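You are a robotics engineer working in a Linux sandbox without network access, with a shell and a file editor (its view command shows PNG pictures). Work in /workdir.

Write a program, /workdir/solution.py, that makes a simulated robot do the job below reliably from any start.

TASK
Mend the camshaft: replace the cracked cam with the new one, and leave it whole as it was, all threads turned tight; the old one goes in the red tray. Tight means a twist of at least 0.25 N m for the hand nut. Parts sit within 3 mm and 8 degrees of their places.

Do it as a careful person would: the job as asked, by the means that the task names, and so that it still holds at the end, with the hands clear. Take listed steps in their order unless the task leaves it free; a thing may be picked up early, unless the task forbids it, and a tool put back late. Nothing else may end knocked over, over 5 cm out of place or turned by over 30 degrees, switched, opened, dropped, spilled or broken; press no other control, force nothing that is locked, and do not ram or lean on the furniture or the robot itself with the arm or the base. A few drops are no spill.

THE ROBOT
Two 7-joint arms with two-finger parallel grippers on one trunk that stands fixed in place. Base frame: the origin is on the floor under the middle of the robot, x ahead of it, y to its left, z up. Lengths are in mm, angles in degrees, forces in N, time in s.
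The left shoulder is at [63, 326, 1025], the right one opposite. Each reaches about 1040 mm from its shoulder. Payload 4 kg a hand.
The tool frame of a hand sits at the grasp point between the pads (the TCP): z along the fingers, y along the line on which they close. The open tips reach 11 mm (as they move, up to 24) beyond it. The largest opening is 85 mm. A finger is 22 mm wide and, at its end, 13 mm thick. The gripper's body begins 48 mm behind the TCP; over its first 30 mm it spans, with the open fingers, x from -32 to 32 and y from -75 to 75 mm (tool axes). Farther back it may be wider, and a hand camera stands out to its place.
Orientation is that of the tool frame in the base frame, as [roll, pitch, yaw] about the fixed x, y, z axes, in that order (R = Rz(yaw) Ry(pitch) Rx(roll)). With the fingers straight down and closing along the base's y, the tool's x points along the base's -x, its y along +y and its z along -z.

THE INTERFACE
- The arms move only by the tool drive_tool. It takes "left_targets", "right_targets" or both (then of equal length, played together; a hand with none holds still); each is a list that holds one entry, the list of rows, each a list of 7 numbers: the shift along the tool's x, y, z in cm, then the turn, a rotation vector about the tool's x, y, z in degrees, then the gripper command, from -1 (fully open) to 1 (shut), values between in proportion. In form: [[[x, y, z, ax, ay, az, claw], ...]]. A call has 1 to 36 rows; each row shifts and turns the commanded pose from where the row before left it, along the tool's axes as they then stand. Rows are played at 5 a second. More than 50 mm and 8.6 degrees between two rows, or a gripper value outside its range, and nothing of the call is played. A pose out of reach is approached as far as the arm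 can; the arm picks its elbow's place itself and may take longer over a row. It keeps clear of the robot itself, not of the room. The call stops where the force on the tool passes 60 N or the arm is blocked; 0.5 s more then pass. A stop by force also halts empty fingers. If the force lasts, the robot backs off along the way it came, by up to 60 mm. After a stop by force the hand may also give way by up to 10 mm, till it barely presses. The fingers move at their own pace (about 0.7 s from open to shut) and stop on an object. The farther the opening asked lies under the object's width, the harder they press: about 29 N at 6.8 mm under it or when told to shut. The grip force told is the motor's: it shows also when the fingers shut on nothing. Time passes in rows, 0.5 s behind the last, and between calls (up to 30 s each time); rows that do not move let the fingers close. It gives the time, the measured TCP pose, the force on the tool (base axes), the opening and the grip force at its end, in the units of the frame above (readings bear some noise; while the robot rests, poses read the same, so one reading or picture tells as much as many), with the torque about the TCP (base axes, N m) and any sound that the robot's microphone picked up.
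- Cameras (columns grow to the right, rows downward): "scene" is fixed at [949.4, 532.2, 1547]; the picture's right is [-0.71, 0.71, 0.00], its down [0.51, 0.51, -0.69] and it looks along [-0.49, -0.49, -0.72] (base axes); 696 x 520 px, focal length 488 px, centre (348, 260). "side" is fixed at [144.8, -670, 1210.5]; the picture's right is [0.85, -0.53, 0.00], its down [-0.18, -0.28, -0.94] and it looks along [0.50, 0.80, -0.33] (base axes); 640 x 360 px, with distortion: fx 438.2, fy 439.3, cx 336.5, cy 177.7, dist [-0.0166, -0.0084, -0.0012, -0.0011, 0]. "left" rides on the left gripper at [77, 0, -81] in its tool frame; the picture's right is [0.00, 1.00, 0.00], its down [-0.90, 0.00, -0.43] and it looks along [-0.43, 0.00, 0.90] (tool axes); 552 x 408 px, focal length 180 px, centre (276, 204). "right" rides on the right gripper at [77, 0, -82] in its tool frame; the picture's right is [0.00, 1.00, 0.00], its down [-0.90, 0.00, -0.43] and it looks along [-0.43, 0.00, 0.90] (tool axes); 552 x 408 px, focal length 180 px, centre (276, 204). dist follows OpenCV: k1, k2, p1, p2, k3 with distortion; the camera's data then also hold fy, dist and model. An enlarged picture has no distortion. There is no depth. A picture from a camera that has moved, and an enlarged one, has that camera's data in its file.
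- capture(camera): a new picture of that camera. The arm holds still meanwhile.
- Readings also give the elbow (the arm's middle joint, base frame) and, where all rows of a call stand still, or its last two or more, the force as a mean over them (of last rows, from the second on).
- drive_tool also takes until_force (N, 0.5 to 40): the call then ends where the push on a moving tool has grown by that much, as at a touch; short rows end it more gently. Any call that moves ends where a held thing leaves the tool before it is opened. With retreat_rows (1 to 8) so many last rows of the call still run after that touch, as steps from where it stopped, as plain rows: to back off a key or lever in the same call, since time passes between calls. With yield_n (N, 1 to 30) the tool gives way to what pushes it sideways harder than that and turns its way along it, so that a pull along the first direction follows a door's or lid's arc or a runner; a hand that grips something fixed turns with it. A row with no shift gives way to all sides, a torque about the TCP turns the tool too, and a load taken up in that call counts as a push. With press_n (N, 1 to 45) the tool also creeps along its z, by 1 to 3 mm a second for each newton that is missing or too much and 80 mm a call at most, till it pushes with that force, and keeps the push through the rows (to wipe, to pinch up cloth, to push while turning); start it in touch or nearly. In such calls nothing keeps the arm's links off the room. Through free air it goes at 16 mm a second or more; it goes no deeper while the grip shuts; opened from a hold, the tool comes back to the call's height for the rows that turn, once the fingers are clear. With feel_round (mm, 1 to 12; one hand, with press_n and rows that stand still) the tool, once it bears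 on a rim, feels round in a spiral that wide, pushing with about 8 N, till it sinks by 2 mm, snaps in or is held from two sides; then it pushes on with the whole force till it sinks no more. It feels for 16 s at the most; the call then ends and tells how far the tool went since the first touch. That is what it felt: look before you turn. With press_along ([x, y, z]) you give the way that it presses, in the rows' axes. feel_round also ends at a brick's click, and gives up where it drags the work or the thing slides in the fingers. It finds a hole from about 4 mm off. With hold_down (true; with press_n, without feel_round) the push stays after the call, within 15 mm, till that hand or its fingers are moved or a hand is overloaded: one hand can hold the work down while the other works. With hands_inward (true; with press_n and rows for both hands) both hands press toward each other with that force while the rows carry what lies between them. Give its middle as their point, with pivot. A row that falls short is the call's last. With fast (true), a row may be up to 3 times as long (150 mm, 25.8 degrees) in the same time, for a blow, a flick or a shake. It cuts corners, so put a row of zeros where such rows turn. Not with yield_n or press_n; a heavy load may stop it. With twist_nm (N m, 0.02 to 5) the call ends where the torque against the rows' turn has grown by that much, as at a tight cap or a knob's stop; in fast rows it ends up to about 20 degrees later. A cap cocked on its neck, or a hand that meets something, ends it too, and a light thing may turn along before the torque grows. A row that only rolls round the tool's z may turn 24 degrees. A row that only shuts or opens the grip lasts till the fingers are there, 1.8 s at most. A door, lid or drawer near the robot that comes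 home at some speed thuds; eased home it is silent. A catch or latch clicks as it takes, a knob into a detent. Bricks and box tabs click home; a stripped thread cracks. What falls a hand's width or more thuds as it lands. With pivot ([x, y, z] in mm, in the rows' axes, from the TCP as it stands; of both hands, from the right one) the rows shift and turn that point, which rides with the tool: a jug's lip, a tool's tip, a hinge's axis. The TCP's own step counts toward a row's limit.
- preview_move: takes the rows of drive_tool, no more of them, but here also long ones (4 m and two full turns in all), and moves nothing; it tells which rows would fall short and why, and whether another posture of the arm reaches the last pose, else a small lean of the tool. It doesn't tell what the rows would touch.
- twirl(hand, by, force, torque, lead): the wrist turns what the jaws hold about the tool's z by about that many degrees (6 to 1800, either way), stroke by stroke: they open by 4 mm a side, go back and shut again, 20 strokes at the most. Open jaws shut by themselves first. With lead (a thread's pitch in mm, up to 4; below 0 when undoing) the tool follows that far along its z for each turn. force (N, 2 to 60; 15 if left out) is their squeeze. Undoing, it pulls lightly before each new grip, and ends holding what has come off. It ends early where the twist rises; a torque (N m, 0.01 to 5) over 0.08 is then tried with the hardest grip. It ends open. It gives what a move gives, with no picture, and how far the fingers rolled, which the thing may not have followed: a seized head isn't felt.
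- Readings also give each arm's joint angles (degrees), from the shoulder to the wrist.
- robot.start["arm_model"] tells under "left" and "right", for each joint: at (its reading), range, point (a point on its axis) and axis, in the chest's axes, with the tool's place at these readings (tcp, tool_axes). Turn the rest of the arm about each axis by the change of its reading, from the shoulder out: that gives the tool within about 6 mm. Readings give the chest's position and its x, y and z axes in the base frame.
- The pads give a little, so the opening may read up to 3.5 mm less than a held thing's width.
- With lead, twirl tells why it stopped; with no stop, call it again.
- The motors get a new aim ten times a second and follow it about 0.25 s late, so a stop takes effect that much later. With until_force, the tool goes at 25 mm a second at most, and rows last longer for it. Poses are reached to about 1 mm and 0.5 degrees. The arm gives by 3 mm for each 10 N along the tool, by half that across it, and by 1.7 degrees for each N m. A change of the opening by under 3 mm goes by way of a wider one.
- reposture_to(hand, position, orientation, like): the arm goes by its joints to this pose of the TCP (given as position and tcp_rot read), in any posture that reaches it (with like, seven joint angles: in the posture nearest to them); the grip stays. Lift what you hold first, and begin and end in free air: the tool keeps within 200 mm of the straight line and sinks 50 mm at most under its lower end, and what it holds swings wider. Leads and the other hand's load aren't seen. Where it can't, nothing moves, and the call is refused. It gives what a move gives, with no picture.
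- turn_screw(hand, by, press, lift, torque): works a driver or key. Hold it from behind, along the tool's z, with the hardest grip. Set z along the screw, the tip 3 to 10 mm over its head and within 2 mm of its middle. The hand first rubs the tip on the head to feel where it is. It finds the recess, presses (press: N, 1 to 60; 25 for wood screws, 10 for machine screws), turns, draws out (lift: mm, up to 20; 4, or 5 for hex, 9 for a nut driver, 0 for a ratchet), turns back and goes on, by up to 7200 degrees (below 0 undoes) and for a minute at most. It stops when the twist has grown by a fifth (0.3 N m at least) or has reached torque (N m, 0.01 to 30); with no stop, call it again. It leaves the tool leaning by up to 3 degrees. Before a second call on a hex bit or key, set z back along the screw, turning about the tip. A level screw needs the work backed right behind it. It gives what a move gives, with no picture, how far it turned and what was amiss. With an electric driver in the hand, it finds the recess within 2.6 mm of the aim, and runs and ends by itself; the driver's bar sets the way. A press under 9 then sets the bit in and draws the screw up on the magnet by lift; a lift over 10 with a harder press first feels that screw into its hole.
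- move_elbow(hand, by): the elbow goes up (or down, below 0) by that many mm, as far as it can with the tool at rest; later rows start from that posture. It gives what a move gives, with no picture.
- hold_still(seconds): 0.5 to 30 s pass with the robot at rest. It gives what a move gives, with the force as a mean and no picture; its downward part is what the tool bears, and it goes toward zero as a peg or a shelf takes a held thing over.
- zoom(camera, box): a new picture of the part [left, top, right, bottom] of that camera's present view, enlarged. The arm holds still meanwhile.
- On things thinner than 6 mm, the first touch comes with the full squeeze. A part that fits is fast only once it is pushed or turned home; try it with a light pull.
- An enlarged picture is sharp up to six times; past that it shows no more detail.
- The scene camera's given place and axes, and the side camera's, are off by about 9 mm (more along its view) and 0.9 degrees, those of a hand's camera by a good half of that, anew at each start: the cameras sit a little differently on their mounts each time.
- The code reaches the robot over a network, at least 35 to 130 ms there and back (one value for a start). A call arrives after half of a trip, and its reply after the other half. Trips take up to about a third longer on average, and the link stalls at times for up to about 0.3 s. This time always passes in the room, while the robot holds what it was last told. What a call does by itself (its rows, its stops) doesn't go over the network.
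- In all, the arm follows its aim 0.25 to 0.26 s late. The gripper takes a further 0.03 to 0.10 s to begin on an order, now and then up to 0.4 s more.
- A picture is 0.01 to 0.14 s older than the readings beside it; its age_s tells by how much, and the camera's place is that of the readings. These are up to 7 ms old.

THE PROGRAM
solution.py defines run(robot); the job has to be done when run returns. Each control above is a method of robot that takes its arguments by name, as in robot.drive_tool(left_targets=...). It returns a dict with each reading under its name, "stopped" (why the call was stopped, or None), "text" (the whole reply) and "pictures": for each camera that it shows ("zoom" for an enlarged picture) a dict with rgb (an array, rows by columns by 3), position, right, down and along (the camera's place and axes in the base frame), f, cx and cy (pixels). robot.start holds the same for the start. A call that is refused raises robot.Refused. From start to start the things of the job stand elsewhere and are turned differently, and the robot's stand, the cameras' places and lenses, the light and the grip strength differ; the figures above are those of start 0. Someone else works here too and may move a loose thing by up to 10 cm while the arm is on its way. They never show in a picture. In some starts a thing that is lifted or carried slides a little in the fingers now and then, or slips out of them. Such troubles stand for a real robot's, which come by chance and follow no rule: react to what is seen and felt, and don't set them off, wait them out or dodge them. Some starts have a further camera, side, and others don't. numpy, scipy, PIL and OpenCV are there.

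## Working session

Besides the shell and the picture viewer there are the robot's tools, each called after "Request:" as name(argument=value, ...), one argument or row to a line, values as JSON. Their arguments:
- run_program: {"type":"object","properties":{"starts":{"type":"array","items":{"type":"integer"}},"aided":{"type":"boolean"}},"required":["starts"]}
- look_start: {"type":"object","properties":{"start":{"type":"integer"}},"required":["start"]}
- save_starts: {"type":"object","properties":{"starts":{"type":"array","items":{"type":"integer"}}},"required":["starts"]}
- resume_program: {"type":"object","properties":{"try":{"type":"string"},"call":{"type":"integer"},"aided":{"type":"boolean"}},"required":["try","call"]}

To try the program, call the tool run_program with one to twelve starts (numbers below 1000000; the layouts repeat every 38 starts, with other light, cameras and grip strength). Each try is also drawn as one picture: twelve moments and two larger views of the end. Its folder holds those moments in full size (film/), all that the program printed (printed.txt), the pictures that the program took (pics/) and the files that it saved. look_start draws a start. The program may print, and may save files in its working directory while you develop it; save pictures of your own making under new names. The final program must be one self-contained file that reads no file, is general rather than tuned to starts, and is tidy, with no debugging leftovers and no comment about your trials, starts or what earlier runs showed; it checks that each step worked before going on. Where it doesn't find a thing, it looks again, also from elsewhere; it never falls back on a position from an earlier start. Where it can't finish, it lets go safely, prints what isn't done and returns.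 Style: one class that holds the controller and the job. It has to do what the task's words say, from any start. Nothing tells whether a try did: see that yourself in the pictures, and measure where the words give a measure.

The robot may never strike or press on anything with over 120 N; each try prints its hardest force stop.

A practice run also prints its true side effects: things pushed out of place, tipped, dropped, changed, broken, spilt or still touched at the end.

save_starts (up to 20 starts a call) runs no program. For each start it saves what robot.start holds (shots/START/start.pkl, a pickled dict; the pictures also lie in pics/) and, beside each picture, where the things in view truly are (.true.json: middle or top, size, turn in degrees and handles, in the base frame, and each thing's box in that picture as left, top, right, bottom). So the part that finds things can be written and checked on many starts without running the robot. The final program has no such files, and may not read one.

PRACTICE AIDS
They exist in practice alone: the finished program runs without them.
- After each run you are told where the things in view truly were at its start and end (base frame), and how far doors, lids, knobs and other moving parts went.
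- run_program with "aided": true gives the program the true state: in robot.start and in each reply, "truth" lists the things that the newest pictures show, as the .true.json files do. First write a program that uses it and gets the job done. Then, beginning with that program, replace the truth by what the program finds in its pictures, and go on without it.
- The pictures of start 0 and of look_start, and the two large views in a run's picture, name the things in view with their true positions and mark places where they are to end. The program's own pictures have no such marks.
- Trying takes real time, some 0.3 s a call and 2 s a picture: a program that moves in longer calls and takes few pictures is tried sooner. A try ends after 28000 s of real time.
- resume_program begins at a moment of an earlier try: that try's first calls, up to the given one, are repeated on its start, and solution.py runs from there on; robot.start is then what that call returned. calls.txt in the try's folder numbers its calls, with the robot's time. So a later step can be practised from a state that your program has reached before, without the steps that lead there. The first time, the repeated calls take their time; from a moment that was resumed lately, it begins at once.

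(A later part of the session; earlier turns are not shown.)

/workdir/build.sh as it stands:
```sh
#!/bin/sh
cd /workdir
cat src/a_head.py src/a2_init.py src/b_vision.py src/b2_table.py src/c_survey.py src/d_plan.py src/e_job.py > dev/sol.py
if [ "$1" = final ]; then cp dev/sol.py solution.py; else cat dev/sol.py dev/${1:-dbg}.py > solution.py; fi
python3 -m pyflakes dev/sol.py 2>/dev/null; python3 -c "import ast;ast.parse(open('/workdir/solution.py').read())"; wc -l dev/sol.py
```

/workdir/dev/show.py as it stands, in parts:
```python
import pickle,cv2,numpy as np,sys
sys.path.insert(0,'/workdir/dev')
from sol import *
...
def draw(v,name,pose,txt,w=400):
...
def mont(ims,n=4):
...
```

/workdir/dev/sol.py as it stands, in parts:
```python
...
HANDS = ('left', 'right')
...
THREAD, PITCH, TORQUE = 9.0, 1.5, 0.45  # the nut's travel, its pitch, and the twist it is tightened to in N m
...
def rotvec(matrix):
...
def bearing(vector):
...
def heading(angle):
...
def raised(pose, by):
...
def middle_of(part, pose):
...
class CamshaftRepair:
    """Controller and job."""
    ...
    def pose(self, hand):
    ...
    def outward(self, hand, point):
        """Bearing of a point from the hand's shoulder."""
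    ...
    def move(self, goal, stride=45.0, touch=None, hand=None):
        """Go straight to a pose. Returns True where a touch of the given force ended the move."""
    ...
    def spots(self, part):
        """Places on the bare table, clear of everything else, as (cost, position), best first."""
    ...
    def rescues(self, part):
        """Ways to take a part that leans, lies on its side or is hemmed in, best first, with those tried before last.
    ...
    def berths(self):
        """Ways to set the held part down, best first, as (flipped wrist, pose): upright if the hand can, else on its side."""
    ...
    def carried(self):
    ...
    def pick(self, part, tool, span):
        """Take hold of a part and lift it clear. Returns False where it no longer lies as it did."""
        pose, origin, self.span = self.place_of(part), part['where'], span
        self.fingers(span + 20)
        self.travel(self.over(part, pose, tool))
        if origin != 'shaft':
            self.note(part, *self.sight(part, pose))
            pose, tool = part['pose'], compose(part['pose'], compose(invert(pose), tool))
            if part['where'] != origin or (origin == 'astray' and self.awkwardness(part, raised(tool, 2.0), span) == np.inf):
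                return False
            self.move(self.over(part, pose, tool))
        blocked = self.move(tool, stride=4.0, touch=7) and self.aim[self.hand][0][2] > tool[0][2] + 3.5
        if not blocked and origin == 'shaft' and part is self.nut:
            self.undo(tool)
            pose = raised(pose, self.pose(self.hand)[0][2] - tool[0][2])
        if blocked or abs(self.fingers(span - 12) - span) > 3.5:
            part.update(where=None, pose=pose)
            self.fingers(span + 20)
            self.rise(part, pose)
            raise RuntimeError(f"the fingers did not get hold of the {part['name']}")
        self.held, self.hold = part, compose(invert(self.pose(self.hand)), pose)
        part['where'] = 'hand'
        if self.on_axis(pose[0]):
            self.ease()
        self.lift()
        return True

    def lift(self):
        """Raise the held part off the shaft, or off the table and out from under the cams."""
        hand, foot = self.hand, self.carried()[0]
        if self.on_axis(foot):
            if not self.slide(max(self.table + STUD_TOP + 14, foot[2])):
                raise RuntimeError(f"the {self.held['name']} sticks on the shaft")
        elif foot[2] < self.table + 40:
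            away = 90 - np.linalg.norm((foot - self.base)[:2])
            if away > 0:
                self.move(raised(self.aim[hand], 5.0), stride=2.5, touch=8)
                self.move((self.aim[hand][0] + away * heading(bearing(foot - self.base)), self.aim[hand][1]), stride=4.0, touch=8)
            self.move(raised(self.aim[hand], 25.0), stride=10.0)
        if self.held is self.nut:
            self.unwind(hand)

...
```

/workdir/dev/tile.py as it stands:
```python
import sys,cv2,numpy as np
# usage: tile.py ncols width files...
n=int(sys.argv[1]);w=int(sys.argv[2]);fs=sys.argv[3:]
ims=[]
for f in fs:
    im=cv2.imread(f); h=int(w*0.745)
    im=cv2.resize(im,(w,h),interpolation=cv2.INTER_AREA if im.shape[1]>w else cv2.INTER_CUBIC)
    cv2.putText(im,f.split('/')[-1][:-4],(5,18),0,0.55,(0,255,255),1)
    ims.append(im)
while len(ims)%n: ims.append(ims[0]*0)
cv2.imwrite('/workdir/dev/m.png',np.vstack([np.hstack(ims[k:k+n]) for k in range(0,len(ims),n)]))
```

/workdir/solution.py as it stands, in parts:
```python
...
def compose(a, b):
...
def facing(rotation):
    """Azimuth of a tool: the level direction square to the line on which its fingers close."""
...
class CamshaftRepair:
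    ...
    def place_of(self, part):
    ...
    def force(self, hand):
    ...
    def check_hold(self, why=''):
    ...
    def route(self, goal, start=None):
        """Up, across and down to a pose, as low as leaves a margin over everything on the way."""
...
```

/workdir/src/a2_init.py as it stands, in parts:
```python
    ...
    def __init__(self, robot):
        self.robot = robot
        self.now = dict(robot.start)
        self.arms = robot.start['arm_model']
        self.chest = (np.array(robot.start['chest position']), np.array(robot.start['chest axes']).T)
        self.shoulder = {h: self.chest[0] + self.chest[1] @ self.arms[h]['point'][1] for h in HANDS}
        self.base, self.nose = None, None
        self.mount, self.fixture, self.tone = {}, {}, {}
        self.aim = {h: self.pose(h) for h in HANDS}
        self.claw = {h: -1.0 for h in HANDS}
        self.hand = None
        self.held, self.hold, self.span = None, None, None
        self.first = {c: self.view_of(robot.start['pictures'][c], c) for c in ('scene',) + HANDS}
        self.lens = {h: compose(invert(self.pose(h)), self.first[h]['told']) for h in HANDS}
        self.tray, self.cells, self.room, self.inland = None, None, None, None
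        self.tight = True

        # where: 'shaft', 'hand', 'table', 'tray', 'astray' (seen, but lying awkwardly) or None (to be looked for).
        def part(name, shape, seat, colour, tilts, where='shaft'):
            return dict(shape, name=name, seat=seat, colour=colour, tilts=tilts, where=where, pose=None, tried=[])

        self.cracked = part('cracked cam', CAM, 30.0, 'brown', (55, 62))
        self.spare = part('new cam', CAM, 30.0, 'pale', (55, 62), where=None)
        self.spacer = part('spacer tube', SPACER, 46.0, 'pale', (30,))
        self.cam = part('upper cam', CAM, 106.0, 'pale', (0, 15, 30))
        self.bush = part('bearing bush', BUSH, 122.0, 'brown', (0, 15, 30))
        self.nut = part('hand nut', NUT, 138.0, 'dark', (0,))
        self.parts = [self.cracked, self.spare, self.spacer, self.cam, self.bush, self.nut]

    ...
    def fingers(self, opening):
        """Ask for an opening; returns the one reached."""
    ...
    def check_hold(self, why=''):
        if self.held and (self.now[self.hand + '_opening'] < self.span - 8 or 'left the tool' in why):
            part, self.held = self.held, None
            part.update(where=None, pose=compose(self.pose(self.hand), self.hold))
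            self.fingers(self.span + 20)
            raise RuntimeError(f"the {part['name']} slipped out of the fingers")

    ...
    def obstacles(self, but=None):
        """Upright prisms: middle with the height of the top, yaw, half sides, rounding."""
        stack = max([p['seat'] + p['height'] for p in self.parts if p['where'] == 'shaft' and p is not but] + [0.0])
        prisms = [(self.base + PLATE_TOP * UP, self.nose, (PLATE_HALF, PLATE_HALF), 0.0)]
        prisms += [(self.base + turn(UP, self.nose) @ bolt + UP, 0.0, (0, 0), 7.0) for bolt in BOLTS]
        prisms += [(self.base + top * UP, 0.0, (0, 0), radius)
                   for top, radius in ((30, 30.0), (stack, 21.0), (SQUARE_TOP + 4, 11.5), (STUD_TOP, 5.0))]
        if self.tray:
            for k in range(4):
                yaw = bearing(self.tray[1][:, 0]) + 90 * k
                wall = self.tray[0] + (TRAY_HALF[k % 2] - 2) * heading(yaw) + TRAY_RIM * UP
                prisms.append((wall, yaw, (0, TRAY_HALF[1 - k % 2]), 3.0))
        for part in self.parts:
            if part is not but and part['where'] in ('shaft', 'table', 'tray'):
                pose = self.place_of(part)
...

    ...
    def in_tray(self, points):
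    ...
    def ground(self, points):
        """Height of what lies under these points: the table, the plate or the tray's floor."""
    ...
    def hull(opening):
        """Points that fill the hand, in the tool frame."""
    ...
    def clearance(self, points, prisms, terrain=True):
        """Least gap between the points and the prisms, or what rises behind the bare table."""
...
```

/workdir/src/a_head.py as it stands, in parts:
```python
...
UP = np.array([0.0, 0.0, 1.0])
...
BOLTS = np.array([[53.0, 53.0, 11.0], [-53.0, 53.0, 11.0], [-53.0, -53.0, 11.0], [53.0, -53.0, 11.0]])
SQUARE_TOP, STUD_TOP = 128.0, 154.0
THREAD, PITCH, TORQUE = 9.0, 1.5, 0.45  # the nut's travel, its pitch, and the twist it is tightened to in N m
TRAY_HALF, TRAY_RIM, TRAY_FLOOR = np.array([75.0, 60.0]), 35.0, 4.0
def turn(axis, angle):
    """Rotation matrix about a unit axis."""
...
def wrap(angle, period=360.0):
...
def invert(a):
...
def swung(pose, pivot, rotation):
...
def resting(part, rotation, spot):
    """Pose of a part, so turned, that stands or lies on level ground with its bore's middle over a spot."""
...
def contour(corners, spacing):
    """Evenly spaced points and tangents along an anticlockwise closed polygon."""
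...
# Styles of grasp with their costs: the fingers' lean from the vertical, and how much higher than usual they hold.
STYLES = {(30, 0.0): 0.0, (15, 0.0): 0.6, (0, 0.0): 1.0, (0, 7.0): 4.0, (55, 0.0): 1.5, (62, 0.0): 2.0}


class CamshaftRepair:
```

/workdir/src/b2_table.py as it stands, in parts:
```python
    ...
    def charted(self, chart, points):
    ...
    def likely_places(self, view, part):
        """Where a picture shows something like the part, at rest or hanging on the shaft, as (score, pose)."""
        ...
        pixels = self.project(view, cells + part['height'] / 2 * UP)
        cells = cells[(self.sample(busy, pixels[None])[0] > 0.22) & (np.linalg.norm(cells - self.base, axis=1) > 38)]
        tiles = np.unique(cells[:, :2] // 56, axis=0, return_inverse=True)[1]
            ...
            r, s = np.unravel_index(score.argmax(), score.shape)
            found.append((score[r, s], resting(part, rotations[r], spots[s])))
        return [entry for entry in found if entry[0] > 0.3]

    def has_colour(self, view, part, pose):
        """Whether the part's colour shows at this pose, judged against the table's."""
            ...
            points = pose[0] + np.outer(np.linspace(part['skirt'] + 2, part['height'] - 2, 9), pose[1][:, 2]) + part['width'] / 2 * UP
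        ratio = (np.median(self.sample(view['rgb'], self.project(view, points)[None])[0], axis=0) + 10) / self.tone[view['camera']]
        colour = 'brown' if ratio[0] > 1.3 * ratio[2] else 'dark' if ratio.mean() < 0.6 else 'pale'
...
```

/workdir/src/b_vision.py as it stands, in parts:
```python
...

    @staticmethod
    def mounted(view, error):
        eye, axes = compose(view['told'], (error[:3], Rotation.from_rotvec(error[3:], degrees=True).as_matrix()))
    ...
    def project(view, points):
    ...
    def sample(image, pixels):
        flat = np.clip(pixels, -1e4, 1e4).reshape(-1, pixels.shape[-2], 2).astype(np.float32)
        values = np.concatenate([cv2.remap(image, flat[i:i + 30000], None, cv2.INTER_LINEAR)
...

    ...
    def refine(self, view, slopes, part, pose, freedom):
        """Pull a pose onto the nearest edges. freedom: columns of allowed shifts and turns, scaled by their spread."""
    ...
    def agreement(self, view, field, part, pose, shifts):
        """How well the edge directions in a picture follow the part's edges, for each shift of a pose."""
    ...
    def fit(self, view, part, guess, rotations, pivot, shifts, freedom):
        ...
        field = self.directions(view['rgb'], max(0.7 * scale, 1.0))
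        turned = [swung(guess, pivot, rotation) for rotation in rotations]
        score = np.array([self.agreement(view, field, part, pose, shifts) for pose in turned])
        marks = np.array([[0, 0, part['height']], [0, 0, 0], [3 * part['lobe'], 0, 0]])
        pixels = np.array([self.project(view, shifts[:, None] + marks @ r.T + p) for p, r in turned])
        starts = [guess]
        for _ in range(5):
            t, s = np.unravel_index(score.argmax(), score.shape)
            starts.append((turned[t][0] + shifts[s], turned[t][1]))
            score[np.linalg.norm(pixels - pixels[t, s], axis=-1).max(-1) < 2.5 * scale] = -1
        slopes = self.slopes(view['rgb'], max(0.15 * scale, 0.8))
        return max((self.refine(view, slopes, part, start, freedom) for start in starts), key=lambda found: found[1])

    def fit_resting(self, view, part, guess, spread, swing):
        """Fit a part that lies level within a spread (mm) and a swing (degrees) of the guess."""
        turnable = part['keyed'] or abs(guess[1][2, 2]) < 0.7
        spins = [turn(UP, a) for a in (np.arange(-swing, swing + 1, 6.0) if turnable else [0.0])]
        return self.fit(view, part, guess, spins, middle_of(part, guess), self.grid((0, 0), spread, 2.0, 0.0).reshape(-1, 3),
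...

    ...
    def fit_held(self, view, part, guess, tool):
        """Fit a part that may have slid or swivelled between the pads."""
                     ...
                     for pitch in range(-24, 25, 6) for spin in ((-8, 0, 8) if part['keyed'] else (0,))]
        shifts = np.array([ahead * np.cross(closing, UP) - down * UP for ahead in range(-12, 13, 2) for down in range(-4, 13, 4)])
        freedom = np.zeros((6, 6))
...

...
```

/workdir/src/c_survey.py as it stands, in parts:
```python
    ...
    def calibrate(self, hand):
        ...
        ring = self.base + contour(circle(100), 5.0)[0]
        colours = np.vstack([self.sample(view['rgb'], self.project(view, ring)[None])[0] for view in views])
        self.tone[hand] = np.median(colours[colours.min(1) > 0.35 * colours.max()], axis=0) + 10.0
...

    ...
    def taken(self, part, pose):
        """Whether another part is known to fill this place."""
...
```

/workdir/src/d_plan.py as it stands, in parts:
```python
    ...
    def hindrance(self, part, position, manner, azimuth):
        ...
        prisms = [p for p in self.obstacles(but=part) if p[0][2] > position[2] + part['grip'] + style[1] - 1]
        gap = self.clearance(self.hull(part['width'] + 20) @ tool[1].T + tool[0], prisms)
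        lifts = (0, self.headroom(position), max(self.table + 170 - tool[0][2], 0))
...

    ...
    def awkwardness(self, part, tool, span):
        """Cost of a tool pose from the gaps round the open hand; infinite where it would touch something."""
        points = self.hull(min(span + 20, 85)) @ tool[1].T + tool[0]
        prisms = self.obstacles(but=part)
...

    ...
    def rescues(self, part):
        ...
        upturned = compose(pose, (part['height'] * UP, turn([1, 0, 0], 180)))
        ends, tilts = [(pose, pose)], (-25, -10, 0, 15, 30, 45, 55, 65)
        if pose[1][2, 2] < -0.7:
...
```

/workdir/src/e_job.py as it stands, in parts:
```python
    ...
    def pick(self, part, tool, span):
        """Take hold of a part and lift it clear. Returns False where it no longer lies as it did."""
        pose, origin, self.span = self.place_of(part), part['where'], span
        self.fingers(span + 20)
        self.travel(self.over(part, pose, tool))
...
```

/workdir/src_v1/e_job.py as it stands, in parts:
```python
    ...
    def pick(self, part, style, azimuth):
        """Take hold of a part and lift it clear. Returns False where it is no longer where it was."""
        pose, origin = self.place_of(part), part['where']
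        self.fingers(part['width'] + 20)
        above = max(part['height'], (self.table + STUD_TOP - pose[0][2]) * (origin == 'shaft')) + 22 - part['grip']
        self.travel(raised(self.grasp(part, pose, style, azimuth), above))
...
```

```bash
cd /workdir && cat > dev/ed.py <<'E'
def sub(path, old, new, n=1):
    path='/workdir/src/'+path
    s=open(path).read(); assert s.count(old)>=1, (path, old); assert n is None or s.count(old)==n,(path,old,s.count(old)); open(path,'w').write(s.replace(old,new))
def block(path, start, end, new):
    path='/workdir/src/'+path
    s=open(path).read(); i=s.index(start); j=len(s) if end is None else s.index(end,i+1); open(path,'w').write(s[:i]+new+s[j:])
E
python3 - <<'E'
import sys; sys.path.insert(0,'/workdir/dev')
from ed import *
block('b_vision.py',"        flat = np.clip(pixels","    @staticmethod\n    def grid",'''        count = pixels.size // 2
        padded = np.zeros((count // 1024 + 1, 1024, 2), np.float32)
        padded.reshape(-1, 2)[:count] = np.clip(pixels, -1e4, 1e4).reshape(-1, 2)
        values = cv2.remap(image, padded, None, cv2.INTER_LINEAR).reshape((-1,) + image.shape[2:])
        return values[:count].reshape(pixels.shape[:-1] + image.shape[2:])

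''')
sub('b2_table.py',"self.sample(busy, pixels[None])[0]","self.sample(busy, pixels)")
sub('b2_table.py',"self.project(view, points)[None])[0]","self.project(view, points))")
sub('c_survey.py',"self.project(view, ring)[None])[0]","self.project(view, ring))")
sub('e_job.py',"pose = raised(pose, self.pose(self.hand)[0][2] - tool[0][2])","pose = raised(pose, THREAD + 4)")
sub('e_job.py',"hand, foot = self.hand, self.carried()[0]\n","hand, foot = self.hand, self.carried()[0]\n")
sub('e_job.py',"""            away = 90 - np.linalg.norm((foot - self.base)[:2])
            if away > 0:
                self.move(raised(self.aim[hand], 5.0), stride=2.5, touch=8)
                self.move((self.aim[hand][0] + away * heading(bearing(foot - self.base)), self.aim[hand][1]), stride=4.0, touch=8)
""","""            outward = middle_of(self.held, self.carried()) - self.base
            away = 85 - np.linalg.norm(outward[:2])
            if away > 0:
                self.move(raised(self.aim[hand], 5.0), stride=2.5, touch=8)
                self.move((self.aim[hand][0] + away * heading(bearing(outward)), self.aim[hand][1]), stride=4.0, touch=8)
""")
E
./build.sh; cat > dev/t10.py <<'E'
import pickle,sys,time,numpy as np
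sys.path.insert(0,'/workdir/dev')
from sol import *
np.set_printoptions(precision=1,suppress=True,linewidth=200)
def restore(D,st):
    x=CamshaftRepair.__new__(CamshaftRepair); x.__dict__.update(st); x.cells,x.room,x.inland=D['maps']
    for k in('cracked','spare','spacer','cam','bush','nut'):
        p=[q for q in x.parts if q['name']==getattr(x,k)['name']][0]; setattr(x,k,p)
        p.setdefault('lobe',12.2*p['keyed']); p.setdefault('tried',[])
    if x.held: x.held=[q for q in x.parts if q['name']==x.held['name']][0]
    return x
if __name__=='__main__':
  for run in sys.argv[1:]:
    D=pickle.load(open(f'/workdir/runs/{run}/log.pkl','rb')); L=D['log']
    x=restore(D,D['end']); x.fixture={}
    P={p['name']:p for p in x.parts}
    ov=[e for e in L if e[0]=='over'][0][2]
    tone=np.median(ov[0]['rgb'].reshape(-1,3),axis=0)+10.; x.tone={h:tone for h in HANDS}
    out=[];t=time.time()
    for e in L:
        if e[0]=='held':
            r=x.fit_held(e[2],P[e[3]],e[4],e[5])
        elif e[0]=='rest':
            r=x.fit_resting(e[2],P[e[3]],e[4],*e[5])
            if e[2]['camera']==ov[0]['camera'] and not x.has_colour(e[2],P[e[3]],r[0]): print('colour',e[1],e[3])
        else: continue
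        d=np.linalg.norm(r[0][0]-e[-1][0][0]); a=np.linalg.norm(rotvec(r[0][1]@e[-1][0][1].T))
        if d>0.5 or a>1 or abs(r[1]-e[-1][1])>0.04: print(run,e[0],e[1],e[3],round(d,1),round(a,1),round(r[1],2),round(e[-1][1],2))
    print(run,'fits',round(time.time()-t,1))
    states=[e for e in L if e[0]=='state']
    for e in L:
        if e[0]=='over':
            st=[s for s in states if s[1]<=e[1]][-1][2]
            y=restore(D,st if st['base'] is not None else states[1][2]); 
            if st['base'] is None: y.spare['where']=None
            part=[p for p in y.parts if p['where'] is None][0]
            t=time.time(); f=sorted((c for v in e[2] for c in y.likely_places(v,part)),key=lambda c:-c[0])
            print('  ',part['name'],round(time.time()-t,1),len(f),[(round(s,2),(p[0]-y.base).round().tolist(),round(p[1][2,2])) for s,p in f if not y.taken(part,p)][:5])
E
python3 dev/t10.py 011_start3 011_start52 011_start44 | sed 's/np.float64//g;s/np.float32//g'
```

```text
1338 dev/sol.py
011_start3 held 80 bearing bush 1.6 0.9 0.63 0.69
011_start3 fits 10.5
   new cam 14.3 35 [((0.8), [84.0, 164.0, 0.0], 1), ((0.57), [-56.0, 52.0, 8.0], 1), ((0.54), [-56.0, 52.0, 8.0], 1), ((0.46), [80.0, 152.0, 0.0], 1), ((0.45), [52.0, -344.0, 0.0], 1)]
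   new cam 17.8 48 [((0.84), [-140.0, 185.0, 0.0], 1), ((0.53), [0.0, 0.0, 30.0], 1), ((0.53), [-20.0, 217.0, 0.0], 1), ((0.53), [0.0, 0.0, 30.0], 1), ((0.49), [-108.0, 197.0, 0.0], 1)]
   spacer tube 10.8 61 [((0.84), [120.0, -104.0, 0.0], 1), ((0.84), [120.0, -104.0, 0.0], 1), ((0.76), [-24.0, 120.0, 0.0], 1), ((0.59), [-4.0, 212.0, 0.0], 1), ((0.58), [-66.0, 44.0, 23.0], 0)]
   upper cam 16.7 39 [((0.88), [4.0, 232.0, 0.0], 1), ((0.87), [4.0, 232.0, 0.0], 1), ((0.57), [-24.0, 208.0, 0.0], 1), ((0.54), [-56.0, 52.0, 8.0], 1), ((0.5), [-56.0, 52.0, 8.0], 1)]
   bearing bush 7.9 89 [((0.89), [0.0, 56.0, 8.0], 1), ((0.88), [0.0, 56.0, 8.0], 1), ((0.66), [-164.0, 368.0, 18.0], 0), ((0.65), [-168.0, 512.0, 18.0], 0), ((0.65), [-160.0, -448.0, 18.0], 0)]
011_start52 held 113 spacer tube 23.8 23.7 0.47 0.56
colour 250 bearing bush
011_start52 fits 9.7
   new cam 17.3 43 [((0.81), [-88.0, 108.0, 0.0], 1), ((0.8), [-88.0, 112.0, 0.0], 1), ((0.5), [-72.0, -4.0, 8.0], 1), ((0.49), [-88.0, 108.0, 0.0], 1), ((0.48), [-72.0, -4.0, 8.0], 1)]
   new cam 19.9 49 [((0.87), [-93.0, 108.0, 0.0], 1), ((0.87), [-93.0, 108.0, 0.0], 1), ((0.68), [-93.0, 112.0, 0.0], 1), ((0.67), [-93.0, 112.0, 0.0], 1), ((0.5), [211.0, -232.0, 4.0], 1)]
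   bearing bush 8.5 99 [((0.86), [268.0, -96.0, 0.0], 1), ((0.67), [-70.0, -25.0, 26.0], 0), ((0.66), [-253.0, 22.0, 18.0], 0), ((0.66), [-317.0, 110.0, 18.0], 0), ((0.65), [166.0, -373.0, 18.0], 0)]
011_start44 held 309 spacer tube 0.6 0.1 0.56 0.57
011_start44 fits 20.6
   new cam 14.1 38 [((0.85), [96.0, 348.0, 0.0], 1), ((0.52), [-52.0, 48.0, 8.0], 1), ((0.5), [-56.0, 52.0, 8.0], 1), ((0.49), [100.0, 344.0, 0.0], 1), ((0.45), [-52.0, -52.0, 8.0], 1)]
```

```bash
cd /workdir && grep -n "#11[0-9]\]\|#2[45][0-9]\]" runs/011_start52/trace.txt | cut -c1-200; python3 - <<'E'
import sys; sys.path.insert(0,'dev')
from t10 import *
from show import draw,mont
D=pickle.load(open('runs/011_start52/log.pkl','rb')); x=restore(D,D['end']); P={p['name']:p for p in x.parts}
ims=[]
for e in D['log']:
    if e[0]=='held' and e[1]==113:
        r=x.fit_held(e[2],P[e[3]],e[4],e[5]); ims+=[draw(e[2],e[3],e[-1][0],'old',500),draw(e[2],e[3],r[0],'new',500)]
    if e[0]=='rest' and e[1]==250: ims.append(draw(e[2],e[3],e[-1][0],'250',500))
mont(ims,3)
E
```

```text
49:[426 #110] slide to 168.0 left 0.0 part-base [ -0.3   0.6 167.6]
50:[426 #110] picked True 29.0 [-7.9, 1.0, 17.9, 128.9, -26.9, 24.2, 43.2]
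51:[426 #110] lay table [723.9 378.  741.1] -135
52:[432 #113]     firm q 0.37
53:[432 #113] fit_held spacer tube q 0.56 shift [-1.3  0.9 -2.5] rot [ 0.1 -1.1 -0. ]
54:[437 #115]   stop stopped in row 9 (left hand): TOUCH [722.5 377.3 810.4] [0.0, -0.1, 0.2] [0.0, -0.02, 0.03] 29.0 []
55:[441 #118] fit_rest spacer tube q 0.55 [724.7 378.5 741. ] shift [ 0.7  0.5 -0.1] rot [ 0.  -0.1 -0. ] True
56:[441 #118] == transfer cracked cam shaft -> tray [447.9 450.  771.1] -135
119:[726 #241] == transfer bearing bush table -> shaft [629.3 354.5 741. ] -155
120:[736 #246] reposture_to None left None None [ 544.9  353.  1080.8] [-7.0, 5.6, 4.5, 101.9, -18.6, 46.8, 36.2] 62.3 [-0.01, 0.03, -0.01] []
121:[736 #247] engage left False True [-7.0, 5.6, 4.5, 101.9, -18.6, 46.8, 36.2]
122:[736 #247] pick bearing bush (30, 0.0) -15
123:[741 #250] fit_rest bearing bush q 0.07 [639.7 356.1 741. ] shift [10.4  1.6  0. ] rot [ 0. -0.  0.] False
124:[741 #250] picked False 56.2 [-21.7, 41.7, -18.0, 110.9, -30.8, 1.9, 56.6]
125:[741 #251] engage left False True [-21.7, 41.7, -18.0, 110.9, -30.8, 1.9, 56.6]
126:[748 #256] fit_rest bearing bush q 0.6 [717.4 354.7 741. ] shift [ 1.  -0.3 -0. ] rot [ 0. -0.  0.] True
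127:[748 #256] == transfer bearing bush table -> shaft [717.4 354.7 741. ] 0
128:[761 #259] reposture_to None left None None [ 635.9  351.3 1081. ] [3.4, 28.5, 0.1, 64.3, 10.6, 76.3, -44.9] 85.3 [0.01, 0.01, -0.02] []
```

View /workdir/dev/m.png

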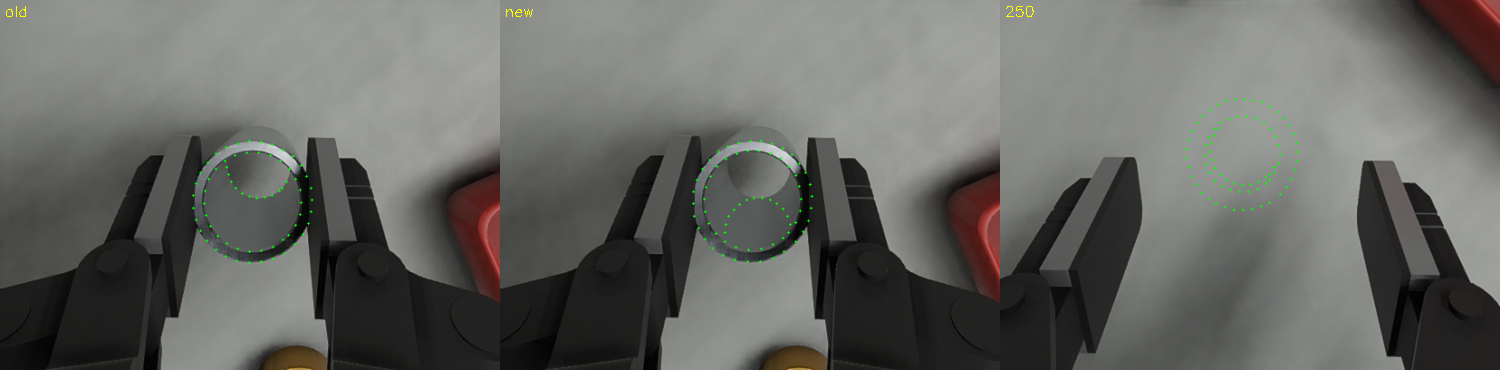

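```bash
cd /workdir && python3 - <<'E'
import sys; sys.path.insert(0,'/workdir/dev')
from ed import *
block('b_vision.py',"        turned = [swung(guess","    def fit_resting",'''        turned = [swung(guess, pivot, rotation) for rotation in rotations]
        angles = np.linalg.norm(rotvec(rotations), axis=1)
        score = np.array([self.agreement(view, field, part, pose, shifts) for pose in turned]) - 0.003 * angles[:, None]
        marks = np.array([[0, 0, part['height']], [0, 0, 0], [3 * part['lobe'], 0, 0]])
        pixels = np.array([self.project(view, shifts[:, None] + marks @ r.T + p) for p, r in turned])
        starts, t = [guess], angles.argmin()
        for _ in range(6):
            s = score[t].argmax()
            starts.append((turned[t][0] + shifts[s], turned[t][1]))
            score[np.linalg.norm(pixels - pixels[t, s], axis=-1).max(-1) < 2.5 * scale] = -1
            t = score.max(1).argmax()
        slopes = self.slopes(view['rgb'], max(0.15 * scale, 0.8))
        return max((self.refine(view, slopes, part, start, freedom) for start in starts),
                   key=lambda found: found[1] - 0.001 * np.linalg.norm(rotvec(found[0][1] @ guess[1].T)))

''')
sub('b_vision.py',"for down in range(-4, 13, 4)","for down in range(-4, 13, 2)")
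sub('b2_table.py','''            found.append((score[r, s], resting(part, rotations[r], spots[s])))
        return [entry for entry in found if entry[0] > 0.3]
''','''            pose = resting(part, rotations[r], spots[s])
            if score[r, s] > 0.35:
                inland = self.charted(self.inland, spots[[s]])[0] > 0
                found.append((score[r, s] + 0.15 * inland + 0.15 * self.has_colour(view, part, pose), pose))
        return found
''')
E
./build.sh; python3 -m cProfile -s tottime dev/t10.py 011_start52 | sed 's/np.float64//g;s/np.float32//g' | head -22 | cut -c1-220
```

```text
1344 dev/sol.py
011_start52 held 113 spacer tube 0.6 0.1 0.56 0.56
colour 250 bearing bush
011_start52 fits 13.0
         2508632 function calls (2484384 primitive calls) in 16.017 seconds

   Ordered by: internal time

   ncalls  tottime  percall  cumtime  percall filename:lineno(function)
    41920    2.150    0.000    2.150    0.000 {method 'reduce' of 'numpy.ufunc' objects}
      273    1.920    0.007    8.920    0.033 sol.py:508(refine)
     4113    1.173    0.000    1.173    0.000 {remap}
    15864    1.088    0.000    1.088    0.000 sol.py:429(project)
       79    0.357    0.005    0.357    0.005 {GaussianBlur}
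     2459    0.346    0.000    3.705    0.002 sol.py:479(edges)
       79    0.333    0.004    1.610    0.020 sol.py:463(slopes)
      821    0.325    0.000    2.461    0.003 sol.py:545(agreement)
    18794    0.316    0.000    0.944    0.000 _linalg.py:2623(norm)
     1733    0.313    0.000    0.313    0.000 {method 'partition' of 'numpy.ndarray' objects}
    20276    0.307    0.000    0.485    0.000 _stride_tricks_impl.py:340(_broadcast_to)
     7377    0.297    0.000    0.961    0.000 sol.py:500(<genexpr>)
     5207    0.291    0.000    1.807    0.000 sol.py:93(contour)
       40    0.239    0.006    1.987    0.050 sol.py:471(directions)
```

```bash
cd /workdir && sed -i "s/            if st\['base'\] is None: y.spare/            y.tone=x.tone\n            if st['base'] is None: y.spare/" dev/t10.py; python3 dev/t10.py 011_start52 011_start3 | sed 's/np.float64//g;s/np.float32//g' | cut -c1-220
```

```text
011_start52 held 113 spacer tube 0.6 0.1 0.56 0.56
colour 250 bearing bush
011_start52 fits 11.3
   new cam 17.9 31 [((1.11), [-88.0, 108.0, 0.0], 1), ((1.1), [-88.0, 112.0, 0.0], 1), ((0.79), [-88.0, 108.0, 0.0], 1), ((0.69), [-4.0, -76.0, 8.0], 1), ((0.67), [0.0, -76.0, 8.0], 1)]
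   new cam 19.2 32 [((1.17), [-93.0, 108.0, 0.0], 1), ((1.17), [-93.0, 108.0, 0.0], 1), ((0.98), [-93.0, 112.0, 0.0], 1), ((0.97), [-93.0, 112.0, 0.0], 1), ((0.7), [323.0, -76.0, 0.0], 1)]
   bearing bush 8.2 92 [((1.16), [268.0, -96.0, 0.0], 1), ((0.91), [224.0, -228.0, 22.0], 0), ((0.91), [208.0, -243.0, 22.0], 0), ((0.89), [227.0, -220.0, 22.0], 0), ((0.88), [227.0, -172.0, 18.0], 0)]
011_start3 fits 12.6
   new cam 14.1 23 [((1.1), [84.0, 164.0, 0.0], 1), ((0.76), [80.0, 152.0, 0.0], 1), ((0.74), [116.0, 156.0, 0.0], 1), ((0.72), [-56.0, 52.0, 8.0], 1), ((0.69), [-56.0, 52.0, 8.0], 1)]
   new cam 12.8 27 [((1.14), [-140.0, 185.0, 0.0], 1), ((0.83), [-20.0, 217.0, 0.0], 1), ((0.83), [0.0, 0.0, 30.0], 1), ((0.79), [-108.0, 197.0, 0.0], 1), ((0.68), [0.0, 0.0, 30.0], 1)]
   spacer tube 8.2 40 [((1.14), [120.0, -104.0, 0.0], 1), ((1.14), [120.0, -104.0, 0.0], 1), ((0.91), [-24.0, 120.0, 0.0], 1), ((0.89), [-4.0, 212.0, 0.0], 1), ((0.82), [0.0, 208.0, 0.0], 1)]
   upper cam 12.5 31 [((1.18), [4.0, 232.0, 0.0], 1), ((1.17), [4.0, 232.0, 0.0], 1), ((0.87), [-24.0, 208.0, 0.0], 1), ((0.79), [-24.0, 208.0, 0.0], 1), ((0.73), [-12.0, 208.0, 0.0], 1)]
   bearing bush 5.5 77 [((1.19), [0.0, 56.0, 8.0], 1), ((1.18), [0.0, 56.0, 8.0], 1), ((0.82), [8.0, -259.0, 18.0], 0), ((0.8), [16.0, -227.0, 22.0], 0), ((0.8), [115.0, -194.0, 18.0], 0)]
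```

```bash
cd /workdir && python3 - <<'E'
import sys; sys.path.insert(0,'/workdir/dev')
from ed import *
block('b2_table.py',"        ratio = (np.median",None,'''        red, green, blue = (np.median(self.sample(view['rgb'], self.project(view, points)), axis=0) + 10) / self.tone[view['camera']]
        colour = 'brown' if red > 1.3 * blue else 'dark' if green < 0.6 else 'pale'
        return colour == part['colour'] and red < 1.9 * green and blue < 1.7 * red
''')
E
cat > dev/dbg.py <<'E'


import pickle as _pk, time as _tm, traceback as _tb
np.set_printoptions(precision=1, suppress=True, linewidth=200)
DROPS=0
class Dev(CamshaftRepair):
    LOG=[]; N=0; TRUTH=None; DROPPED=[]
    def say(s,*a):
        line=f"[{s.now['time']:.0f} #{s.N}] "+' '.join(str(x) for x in a)
        open('trace.txt','a').write(line+'\n')
    def snap(s):
        s.now.pop('pictures',None)
        return _pk.loads(_pk.dumps({k:v for k,v in s.__dict__.items() if k not in('robot','cells','room','inland','say','first')}))
    def step(s):
        s.LOG.append(('state',s.N,s.snap()))
        try: return super().step()
        except Exception as e:
            s.say('EXC',repr(e), '' if isinstance(e,RuntimeError) else _tb.format_exc()[-600:]); raise
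    def attempt(s,f,*a):
        import io,contextlib
        with contextlib.redirect_stdout(io.StringIO()) as o: r=super().attempt(f,*a)
        if not r: s.SET=getattr(s,'SET',[])+[o.getvalue()[9:].strip()[:40]]
        return r
    def call(s,control,**a):
        r=super().call(control,**a)
        if control=='twirl': s.say(control,a.get('by'),a['hand'],r.get('fingers rolled'),r['stopped'],np.array(r[a['hand']+'_position']),r[a['hand']+'_opening'],r.get('heard',''))
        elif control=='reposture_to': s.say(control,a['hand'],r['stopped'],r[a['hand']+'_joint angles'])
        elif control=='hold_still': s.say('  still',s.force(s.hand))
        elif r['stopped'] or 'heard' in r['text']: s.say('  stop',str(r['stopped']).replace('the force on the tool changed by as much as was asked','TOUCH').split('; the commanded')[0],np.array(r[s.hand+'_position']),r[s.hand+'_force'],r[s.hand+'_opening'],r.get('heard',''))
        return r
    def look(s,point,size,hand=None):
        z=s.robot.zoom
        class R:
            def zoom(_,**a):
                r=z(**a); Dev.TRUTH=r.get('truth'); return r
        keep,s.robot=s.robot,R()
        try: v=super().look(point,size,hand)
        finally: s.robot=keep
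        Dev.VIEW=v; return v
    def calibrate(s,h):
        super().calibrate(h); s.say('cal',h,s.base,round(s.nose,1),s.mount[h],s.tone[h])
    def transfer(s,p,w):
        s.say('== transfer',p['name'],p['where'],'->',w,s.place_of(p)[0]-s.base,round(bearing(s.place_of(p)[1][:,0]))); return super().transfer(p,w)
    def rescue(s,p):
        s.say('== rescue',p['name'],p['pose'][0]-s.base,'axis',p['pose'][1][:,2].round(2).tolist()); return super().rescue(p)
    def engage(s,h,f,g):
        r=super().engage(h,f,g); s.say('engage',h,f,r); return r
    def pick(s,p,t,w):
        s.say('pick',p['name'],'z',t[1][:,2].round(2).tolist(),'az',round(facing(t[1])),w); r=super().pick(p,t,w); s.say('picked',r,s.now[s.hand+'_opening'],s.now[s.hand+'_finger_force'],s.now[s.hand+'_joint angles']); return r
    def lay(s,g,w):
        s.say('lay',w,g[0]-s.base,round(bearing(g[1][:,0])),round(g[1][2,2],2)); return super().lay(g,w)
    def slide(s,f):
        r=super().slide(f); s.say('slide to',round(f-s.table,1),r,s.carried()[0]-s.base); return r
    def bear_down(s,f):
        r=super().bear_down(f); s.say('bear_down',round(f-s.table,1),'rests at',round(r,1)); return r
    def spot_tray(s,v):
        r=super().spot_tray(v); s.LOG.append(('tray',s.N,v,r)); s.say('tray',r and (r[0]-s.base,round(bearing(r[1][:,0])))); return r
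    def fit_held(s,v,p,g,t):
        r=super().fit_held(v,p,g,t); s.LOG.append(('held',s.N,v,p['name'],g,t,r))
        s.say('fit_held',p['name'],'q',round(r[1],2),'shift',r[0][0]-g[0],'rot',rotvec(r[0][1]@g[1].T)); return r
    def sight(s,p,g):
        r=super().sight(p,g); s.LOG.append(('rest',s.N,Dev.VIEW,p['name'],g,(p['where'],Dev.TRUTH),r))
        s.say('sight',p['name'],p['where'],'q',round(r[1],2),r[0][0]-s.base,'shift',r[0][0]-g[0],'axis',r[0][1][:,2].round(2).tolist()); return r
    def overlook(s,a):
        r=super().overlook(a); s.LOG.append(('over',s.N,r,Dev.TRUTH)); return r
    def travel(s,goal):
        if DROPS and s.held:
            rng=s.__dict__.setdefault('rng',np.random.default_rng(int(abs(s.base[0]*1e4))))
            name=s.held['name']; way=s.route(goal)
            legs=[k for k,(a,b) in enumerate(zip([s.aim[s.hand]]+way,way)) if np.linalg.norm((a[0]-b[0])[:2])>20 and compose(a,s.hold)[0][2]>s.table+100]
            if legs and len(Dev.DROPPED)<DROPS and Dev.DROPPED.count(name)<2 and rng.random()<(0.3 if 'cam' in name else 0.6):
                Dev.DROPPED.append(name)
                for p in way[:legs[0]]: s.move(p,stride=35.0)
                poses=s.path(s.hand,s.aim[s.hand],way[legs[0]],35.0,8.0,True); rows=s.rows(s.hand,poses)[:33]
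                near=np.argsort([np.linalg.norm((p[0]-s.base)[:2]) for p in poses[:33]])
                k=int(near[int(rng.random()**2*len(near))]); claw=1-2*min(s.span+25,85)/85
                rows=rows[:k+2]+[[0.]*7]
                for r in rows[max(k-1,0):]: r[6]=claw
                s.claw[s.hand]=claw
                s.call('drive_tool',**{s.hand+'_targets':[rows]}); s.aim[s.hand]=s.pose(s.hand)
                s.say('#### DROP',name,s.carried()[0]-s.base); s.check_hold('left the tool')
        return super().travel(goal)

class Count:
    def __init__(s,r): s.r=r; s.start=r.start; s.Refused=r.Refused
    def __getattr__(s,k):
        f=getattr(s.r,k)
        def g(**a):
            Dev.N+=1; return f(**a)
        return g

def finish(x):
    try: x.run()
    except Exception: x.say(_tb.format_exc()); print('CRASH',_tb.format_exc()[-150:])
    finally:
        print(getattr(x,'SET',[]))
        _pk.dump(dict(log=Dev.LOG,maps=(x.cells,x.room,x.inland),end=x.snap(),first=x.first),open('log.pkl','wb'))

def run(robot):
    finish(Dev(Count(robot)))
E
./build.sh && echo "DROPS=6" >> solution.py && python3 -c "
import json;print(json.dumps(json.load(open([f for f in __import__('glob').glob('shots/0/**/*scene.true.json',recursive=True)][0])))[:700])"
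```

```text
1344 dev/sol.py
{"time_s": 0.0, "things": [{"name": "cam", "centre": [663.0, 342.0, 748.0], "size": [42.0, 66.0, 16.0], "yaw": -168.0, "tilt": 0, "foot_top_z": [740.0, 756.0], "box": [360, 430, 399, 465]}, {"name": "spacer tube", "centre": [585.0, 50.0, 816.0], "size": [30.0, 30.0, 60.0], "yaw": -90.0, "tilt": 0, "foot_top_z": [786.0, 846.0], "box": [290, 293, 307, 313]}, {"name": "cam", "centre": [573.0, 50.0, 854.0], "size": [42.0, 66.0, 16.0], "yaw": -90.0, "tilt": 0, "foot_top_z": [846.0, 862.0], "box": [286, 268, 318, 296]}, {"name": "bearing bush", "centre": [585.0, 50.0, 870.0], "size": [36.0, 36.0, 16.0], "yaw": -90.0, "tilt": 0, "foot_top_z": [862.0, 878.0], "box": [287, 278, 307, 289]}, {"name": "
```

```bash
cd /workdir && cat > dev/t11.py <<'E'
import sys; sys.path.insert(0,'/workdir/dev')
from t10 import *
rng=np.random.default_rng(1)
for run in sys.argv[2:]:
    D=pickle.load(open(f'/workdir/runs/{run}/log.pkl','rb'))
    x=restore(D,D['end']); x.fixture={}; x.held=None
    order=[x.spare,x.spacer,x.cam,x.bush,x.nut]; res={}; t=time.time()
    for n in range(int(sys.argv[1])):
        k=rng.integers(5); part=order[k]
        for i,p in enumerate(order): p['where']='shaft' if i<k else 'hand'
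        stance='up' if part['keyed'] else rng.choice(['up','lying','inv'] if k==4 else ['up','lying'])
        while True:
            R=turn(UP,rng.uniform(0,360))@{'up':np.eye(3),'lying':turn([0,1,0],90),'inv':turn([1,0,0],180)}[stance]
            spot=x.base+heading(rng.uniform(0,360))*rng.uniform(40,66 if stance=='up' else 200); spot[2]=x.ground(spot)
            pose=resting(part,R,spot)
            pts=np.vstack([contour(part['outline'],3.)[0]+z*UP for z in np.linspace(0,part['height'],5)])@R.T+pose[0]
            if x.clearance(pts+0.5*UP,x.obstacles(but=part)[:6],terrain=False)>0 and x.charted(x.inland,spot[None])[0]>10 and not x.in_tray(spot): break
        part.update(where='astray',pose=pose,tried=[])
        w=x.rescues(part); ok=bool(w); b=None
        if w:
            hand,f,end,tool,span=w[0]; x.hand=hand; x.held=part; x.hold=compose(invert(tool),end); x.span=span; part['where']='hand'
            b=x.berths(); x.held=None
        key=(part['name'][:5],str(stance)); res.setdefault(key,[]).append(2 if b else 1 if ok else 0)
        if not b: print('  ',key,(spot-x.base)@turn(UP,x.nose),round(wrap(bearing(R[:,0 if stance=='up' else 2])-x.nose)),'grasp' if ok else '-')
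    print(run,x.base,round(time.time()-t),{k:''.join(map(str,v)) for k,v in res.items()})
E
(python3 dev/t11.py 50 011_start3 > /tmp/a.txt 2>&1 & python3 dev/t11.py 50 011_start44 >/tmp/b.txt 2>&1; wait); cat /tmp/a.txt /tmp/b.txt
```

```text
   ('beari', 'lying') [-84.2  15.9   0. ] -3 -
   ('space', 'lying') [-58.7 162.7   0. ] -135 -
   ('upper', 'up') [-58.5 -19.2   8. ] 119 -
011_start3 [635.3 -99.8 739. ] 137 {('upper', 'up'): '22222222202', ('space', 'up'): '22222', ('beari', 'lying'): '222022', ('new c', 'up'): '2222222222', ('hand ', 'inv'): '222', ('hand ', 'lying'): '222', ('beari', 'up'): '22222222', ('space', 'lying'): '202', ('hand ', 'up'): '2'}
   ('upper', 'up') [-39.6 -51.1   8. ] 162 -
   ('upper', 'up') [-52.5   9.8   8. ] -122 -
   ('beari', 'lying') [-84.4  14.8   0. ] -2 -
   ('beari', 'up') [-58.3  17.    8. ] 165 -
   ('beari', 'up') [-52.8 -20.6   8. ] -48 -
   ('upper', 'up') [-58.2 -19.9   8. ] 120 -
011_start44 [685.3 -99.8 738.3] 122 {('upper', 'up'): '00222222202', ('space', 'up'): '2222', ('beari', 'lying'): '222022', ('new c', 'up'): '2222222222', ('hand ', 'inv'): '222', ('hand ', 'lying'): '222', ('space', 'lying'): '2222', ('beari', 'up'): '22202202', ('hand ', 'up'): '2'}
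```

```bash
cd /workdir && ls runs/011_start3/pics | head -20 | tr '\n' ' '; ls pics | head; ls runs/003_start14/pics | head -30 | tr '\n' ' '; python3 - <<'E'
import cv2,glob,numpy as np
fs=sorted(glob.glob('/workdir/runs/011_start44/pics/*zoom*.png'))[:9]
print(fs[:2])
import subprocess; subprocess.run(['python3','dev/tile.py','3','500']+fs[:6])
E
```

```text
000_left.json 000_left.png 000_right.json 000_right.png 000_scene.json 000_scene.png 000_side.json 000_side.png 009_zoom.json 009_zoom.png 012_zoom.json 012_zoom.png 016_zoom.json 016_zoom.png 021_zoom.json 021_zoom.png 028_zoom.json 028_zoom.png 032_zoom.json 032_zoom.png 000_left.json 000_left.png 000_right.json 000_right.png 000_scene.json 000_scene.png 000_side.json 000_side.png 001_zoom.json 001_zoom.png 002_zoom.json 002_zoom.png 003_zoom.json 003_zoom.png 004_zoom.json 004_zoom.png 005_zoom.json 005_zoom.png ['/workdir/runs/011_start44/pics/009_zoom.png', '/workdir/runs/011_start44/pics/012_zoom.png']
```

View /workdir/dev/m.png

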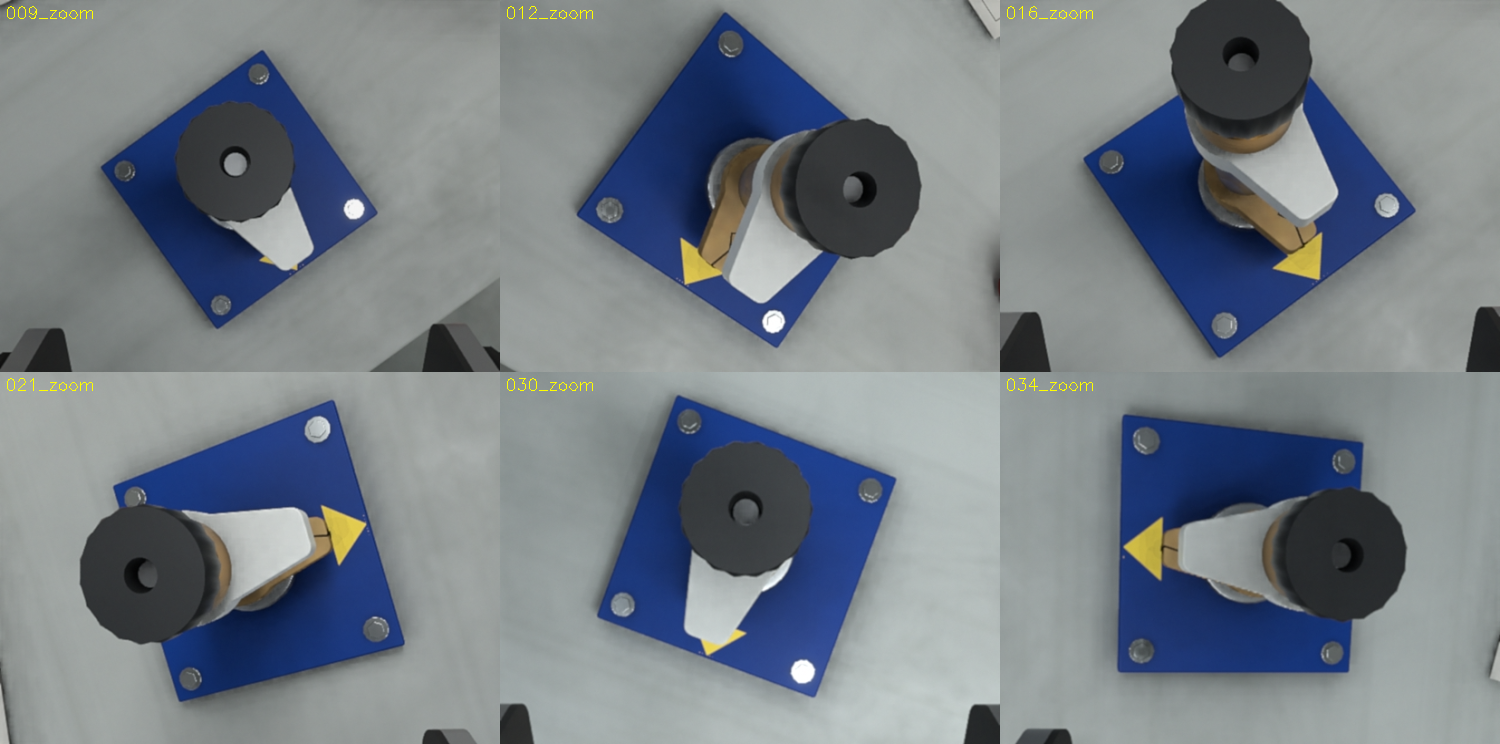

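```bash
cd /workdir && python3 - <<'E'
import sys; sys.path.insert(0,'/workdir/dev')
from ed import *
sub('a2_init.py',"        stack = max([p['seat'] + p['height'] for p in self.parts if p['where'] == 'shaft' and p is not but] + [0.0])\n","")
sub('a2_init.py','''        prisms += [(self.base + top * UP, 0.0, (0, 0), radius)
                   for top, radius in ((30, 30.0), (stack, 21.0), (SQUARE_TOP + 4, 11.5), (STUD_TOP, 5.0))]
''','''        prisms += [(self.base + top * UP, 0.0, (0, 0), radius) for top, radius in SHAFT]
''')
sub('a_head.py',"SQUARE_TOP, STUD_TOP = 128.0, 154.0\n","STUD_TOP = 154.0\nSHAFT = ((30.0, 25.0), (132.0, 11.5), (STUD_TOP, 6.0))  # top and radius of its collar, square and stud\n")
sub('a2_init.py',"self.held, self.hold, self.span = None, None, None","self.held, self.hold, self.span, self.gape = None, None, None, None")
sub('a2_init.py',"self.fingers(self.span + 20)","self.fingers(self.gape)")
sub('e_job.py',"self.fingers(self.span + 20)","self.fingers(self.gape)",None)
sub('e_job.py',"self.fingers(span + 20)","self.fingers(self.gape)",None)
sub('e_job.py',"pose, origin, self.span = self.place_of(part), part['where'], span\n","pose, origin = self.place_of(part), part['where']\n        self.span, self.gape = span, span + (NARROW if origin == 'astray' else WIDE)\n")
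sub('d_plan.py',"self.hull(part['width'] + 20)","self.hull(part['width'] + WIDE)")
sub('d_plan.py',"self.hull(min(span + 20, 85))","self.hull(span + NARROW)")
sub('a_head.py',"(62, 0.0): 2.0}\n","(62, 0.0): 2.0}\nWIDE, NARROW = 20.0, 12.0  # how much wider than a part the fingers open: as a rule, and in a tight place\n")
sub('d_plan.py',"(-25, -10, 0, 15, 30, 45, 55, 65)","(-25, -15, -7, 0, 15, 30, 45, 55, 65)")
E
./build.sh; (python3 dev/t11.py 50 011_start3 > /tmp/a.txt 2>&1 & python3 dev/t11.py 50 011_start44 >/tmp/b.txt 2>&1; wait); cat /tmp/a.txt /tmp/b.txt
```

```text
1345 dev/sol.py
   ('hand ', 'up') [-56.9  -8.4   8. ] 32 -
   ('new c', 'up') [-41.4 -22.3   8. ] -156 -
011_start3 [635.3 -99.8 739. ] 138 {('upper', 'up'): '222222222222222', ('space', 'up'): '22222', ('beari', 'lying'): '22222', ('new c', 'up'): '22222222222022', ('beari', 'up'): '222', ('hand ', 'up'): '022', ('hand ', 'inv'): '2', ('hand ', 'lying'): '22', ('space', 'lying'): '22'}
   ('upper', 'up') [-39.6 -51.1   8. ] 162 -
   ('upper', 'up') [-52.5   9.8   8. ] -122 -
   ('hand ', 'up') [-56.8  -9.1   8. ] 33 -
   ('beari', 'up') [-58.3  17.    8. ] 165 -
   ('new c', 'up') [-46.5  15.8   8. ] 53 -
   ('hand ', 'lying') [-60.8 162.    0. ] -134 -
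   ('hand ', 'lying') [-76.1 181.4   0. ] 160 -
   ('beari', 'up') [-43.9   7.    8. ] -53 -
011_start44 [685.3 -99.8 738.3] 139 {('upper', 'up'): '0022222222222', ('space', 'up'): '22222', ('beari', 'lying'): '2222', ('new c', 'up'): '22222222202222', ('beari', 'up'): '220220', ('hand ', 'up'): '022', ('hand ', 'inv'): '222', ('hand ', 'lying'): '00'}
```

```bash
cd /workdir && ./build.sh && echo "DROPS=6" >> solution.py
```

```text
1345 dev/sol.py
```

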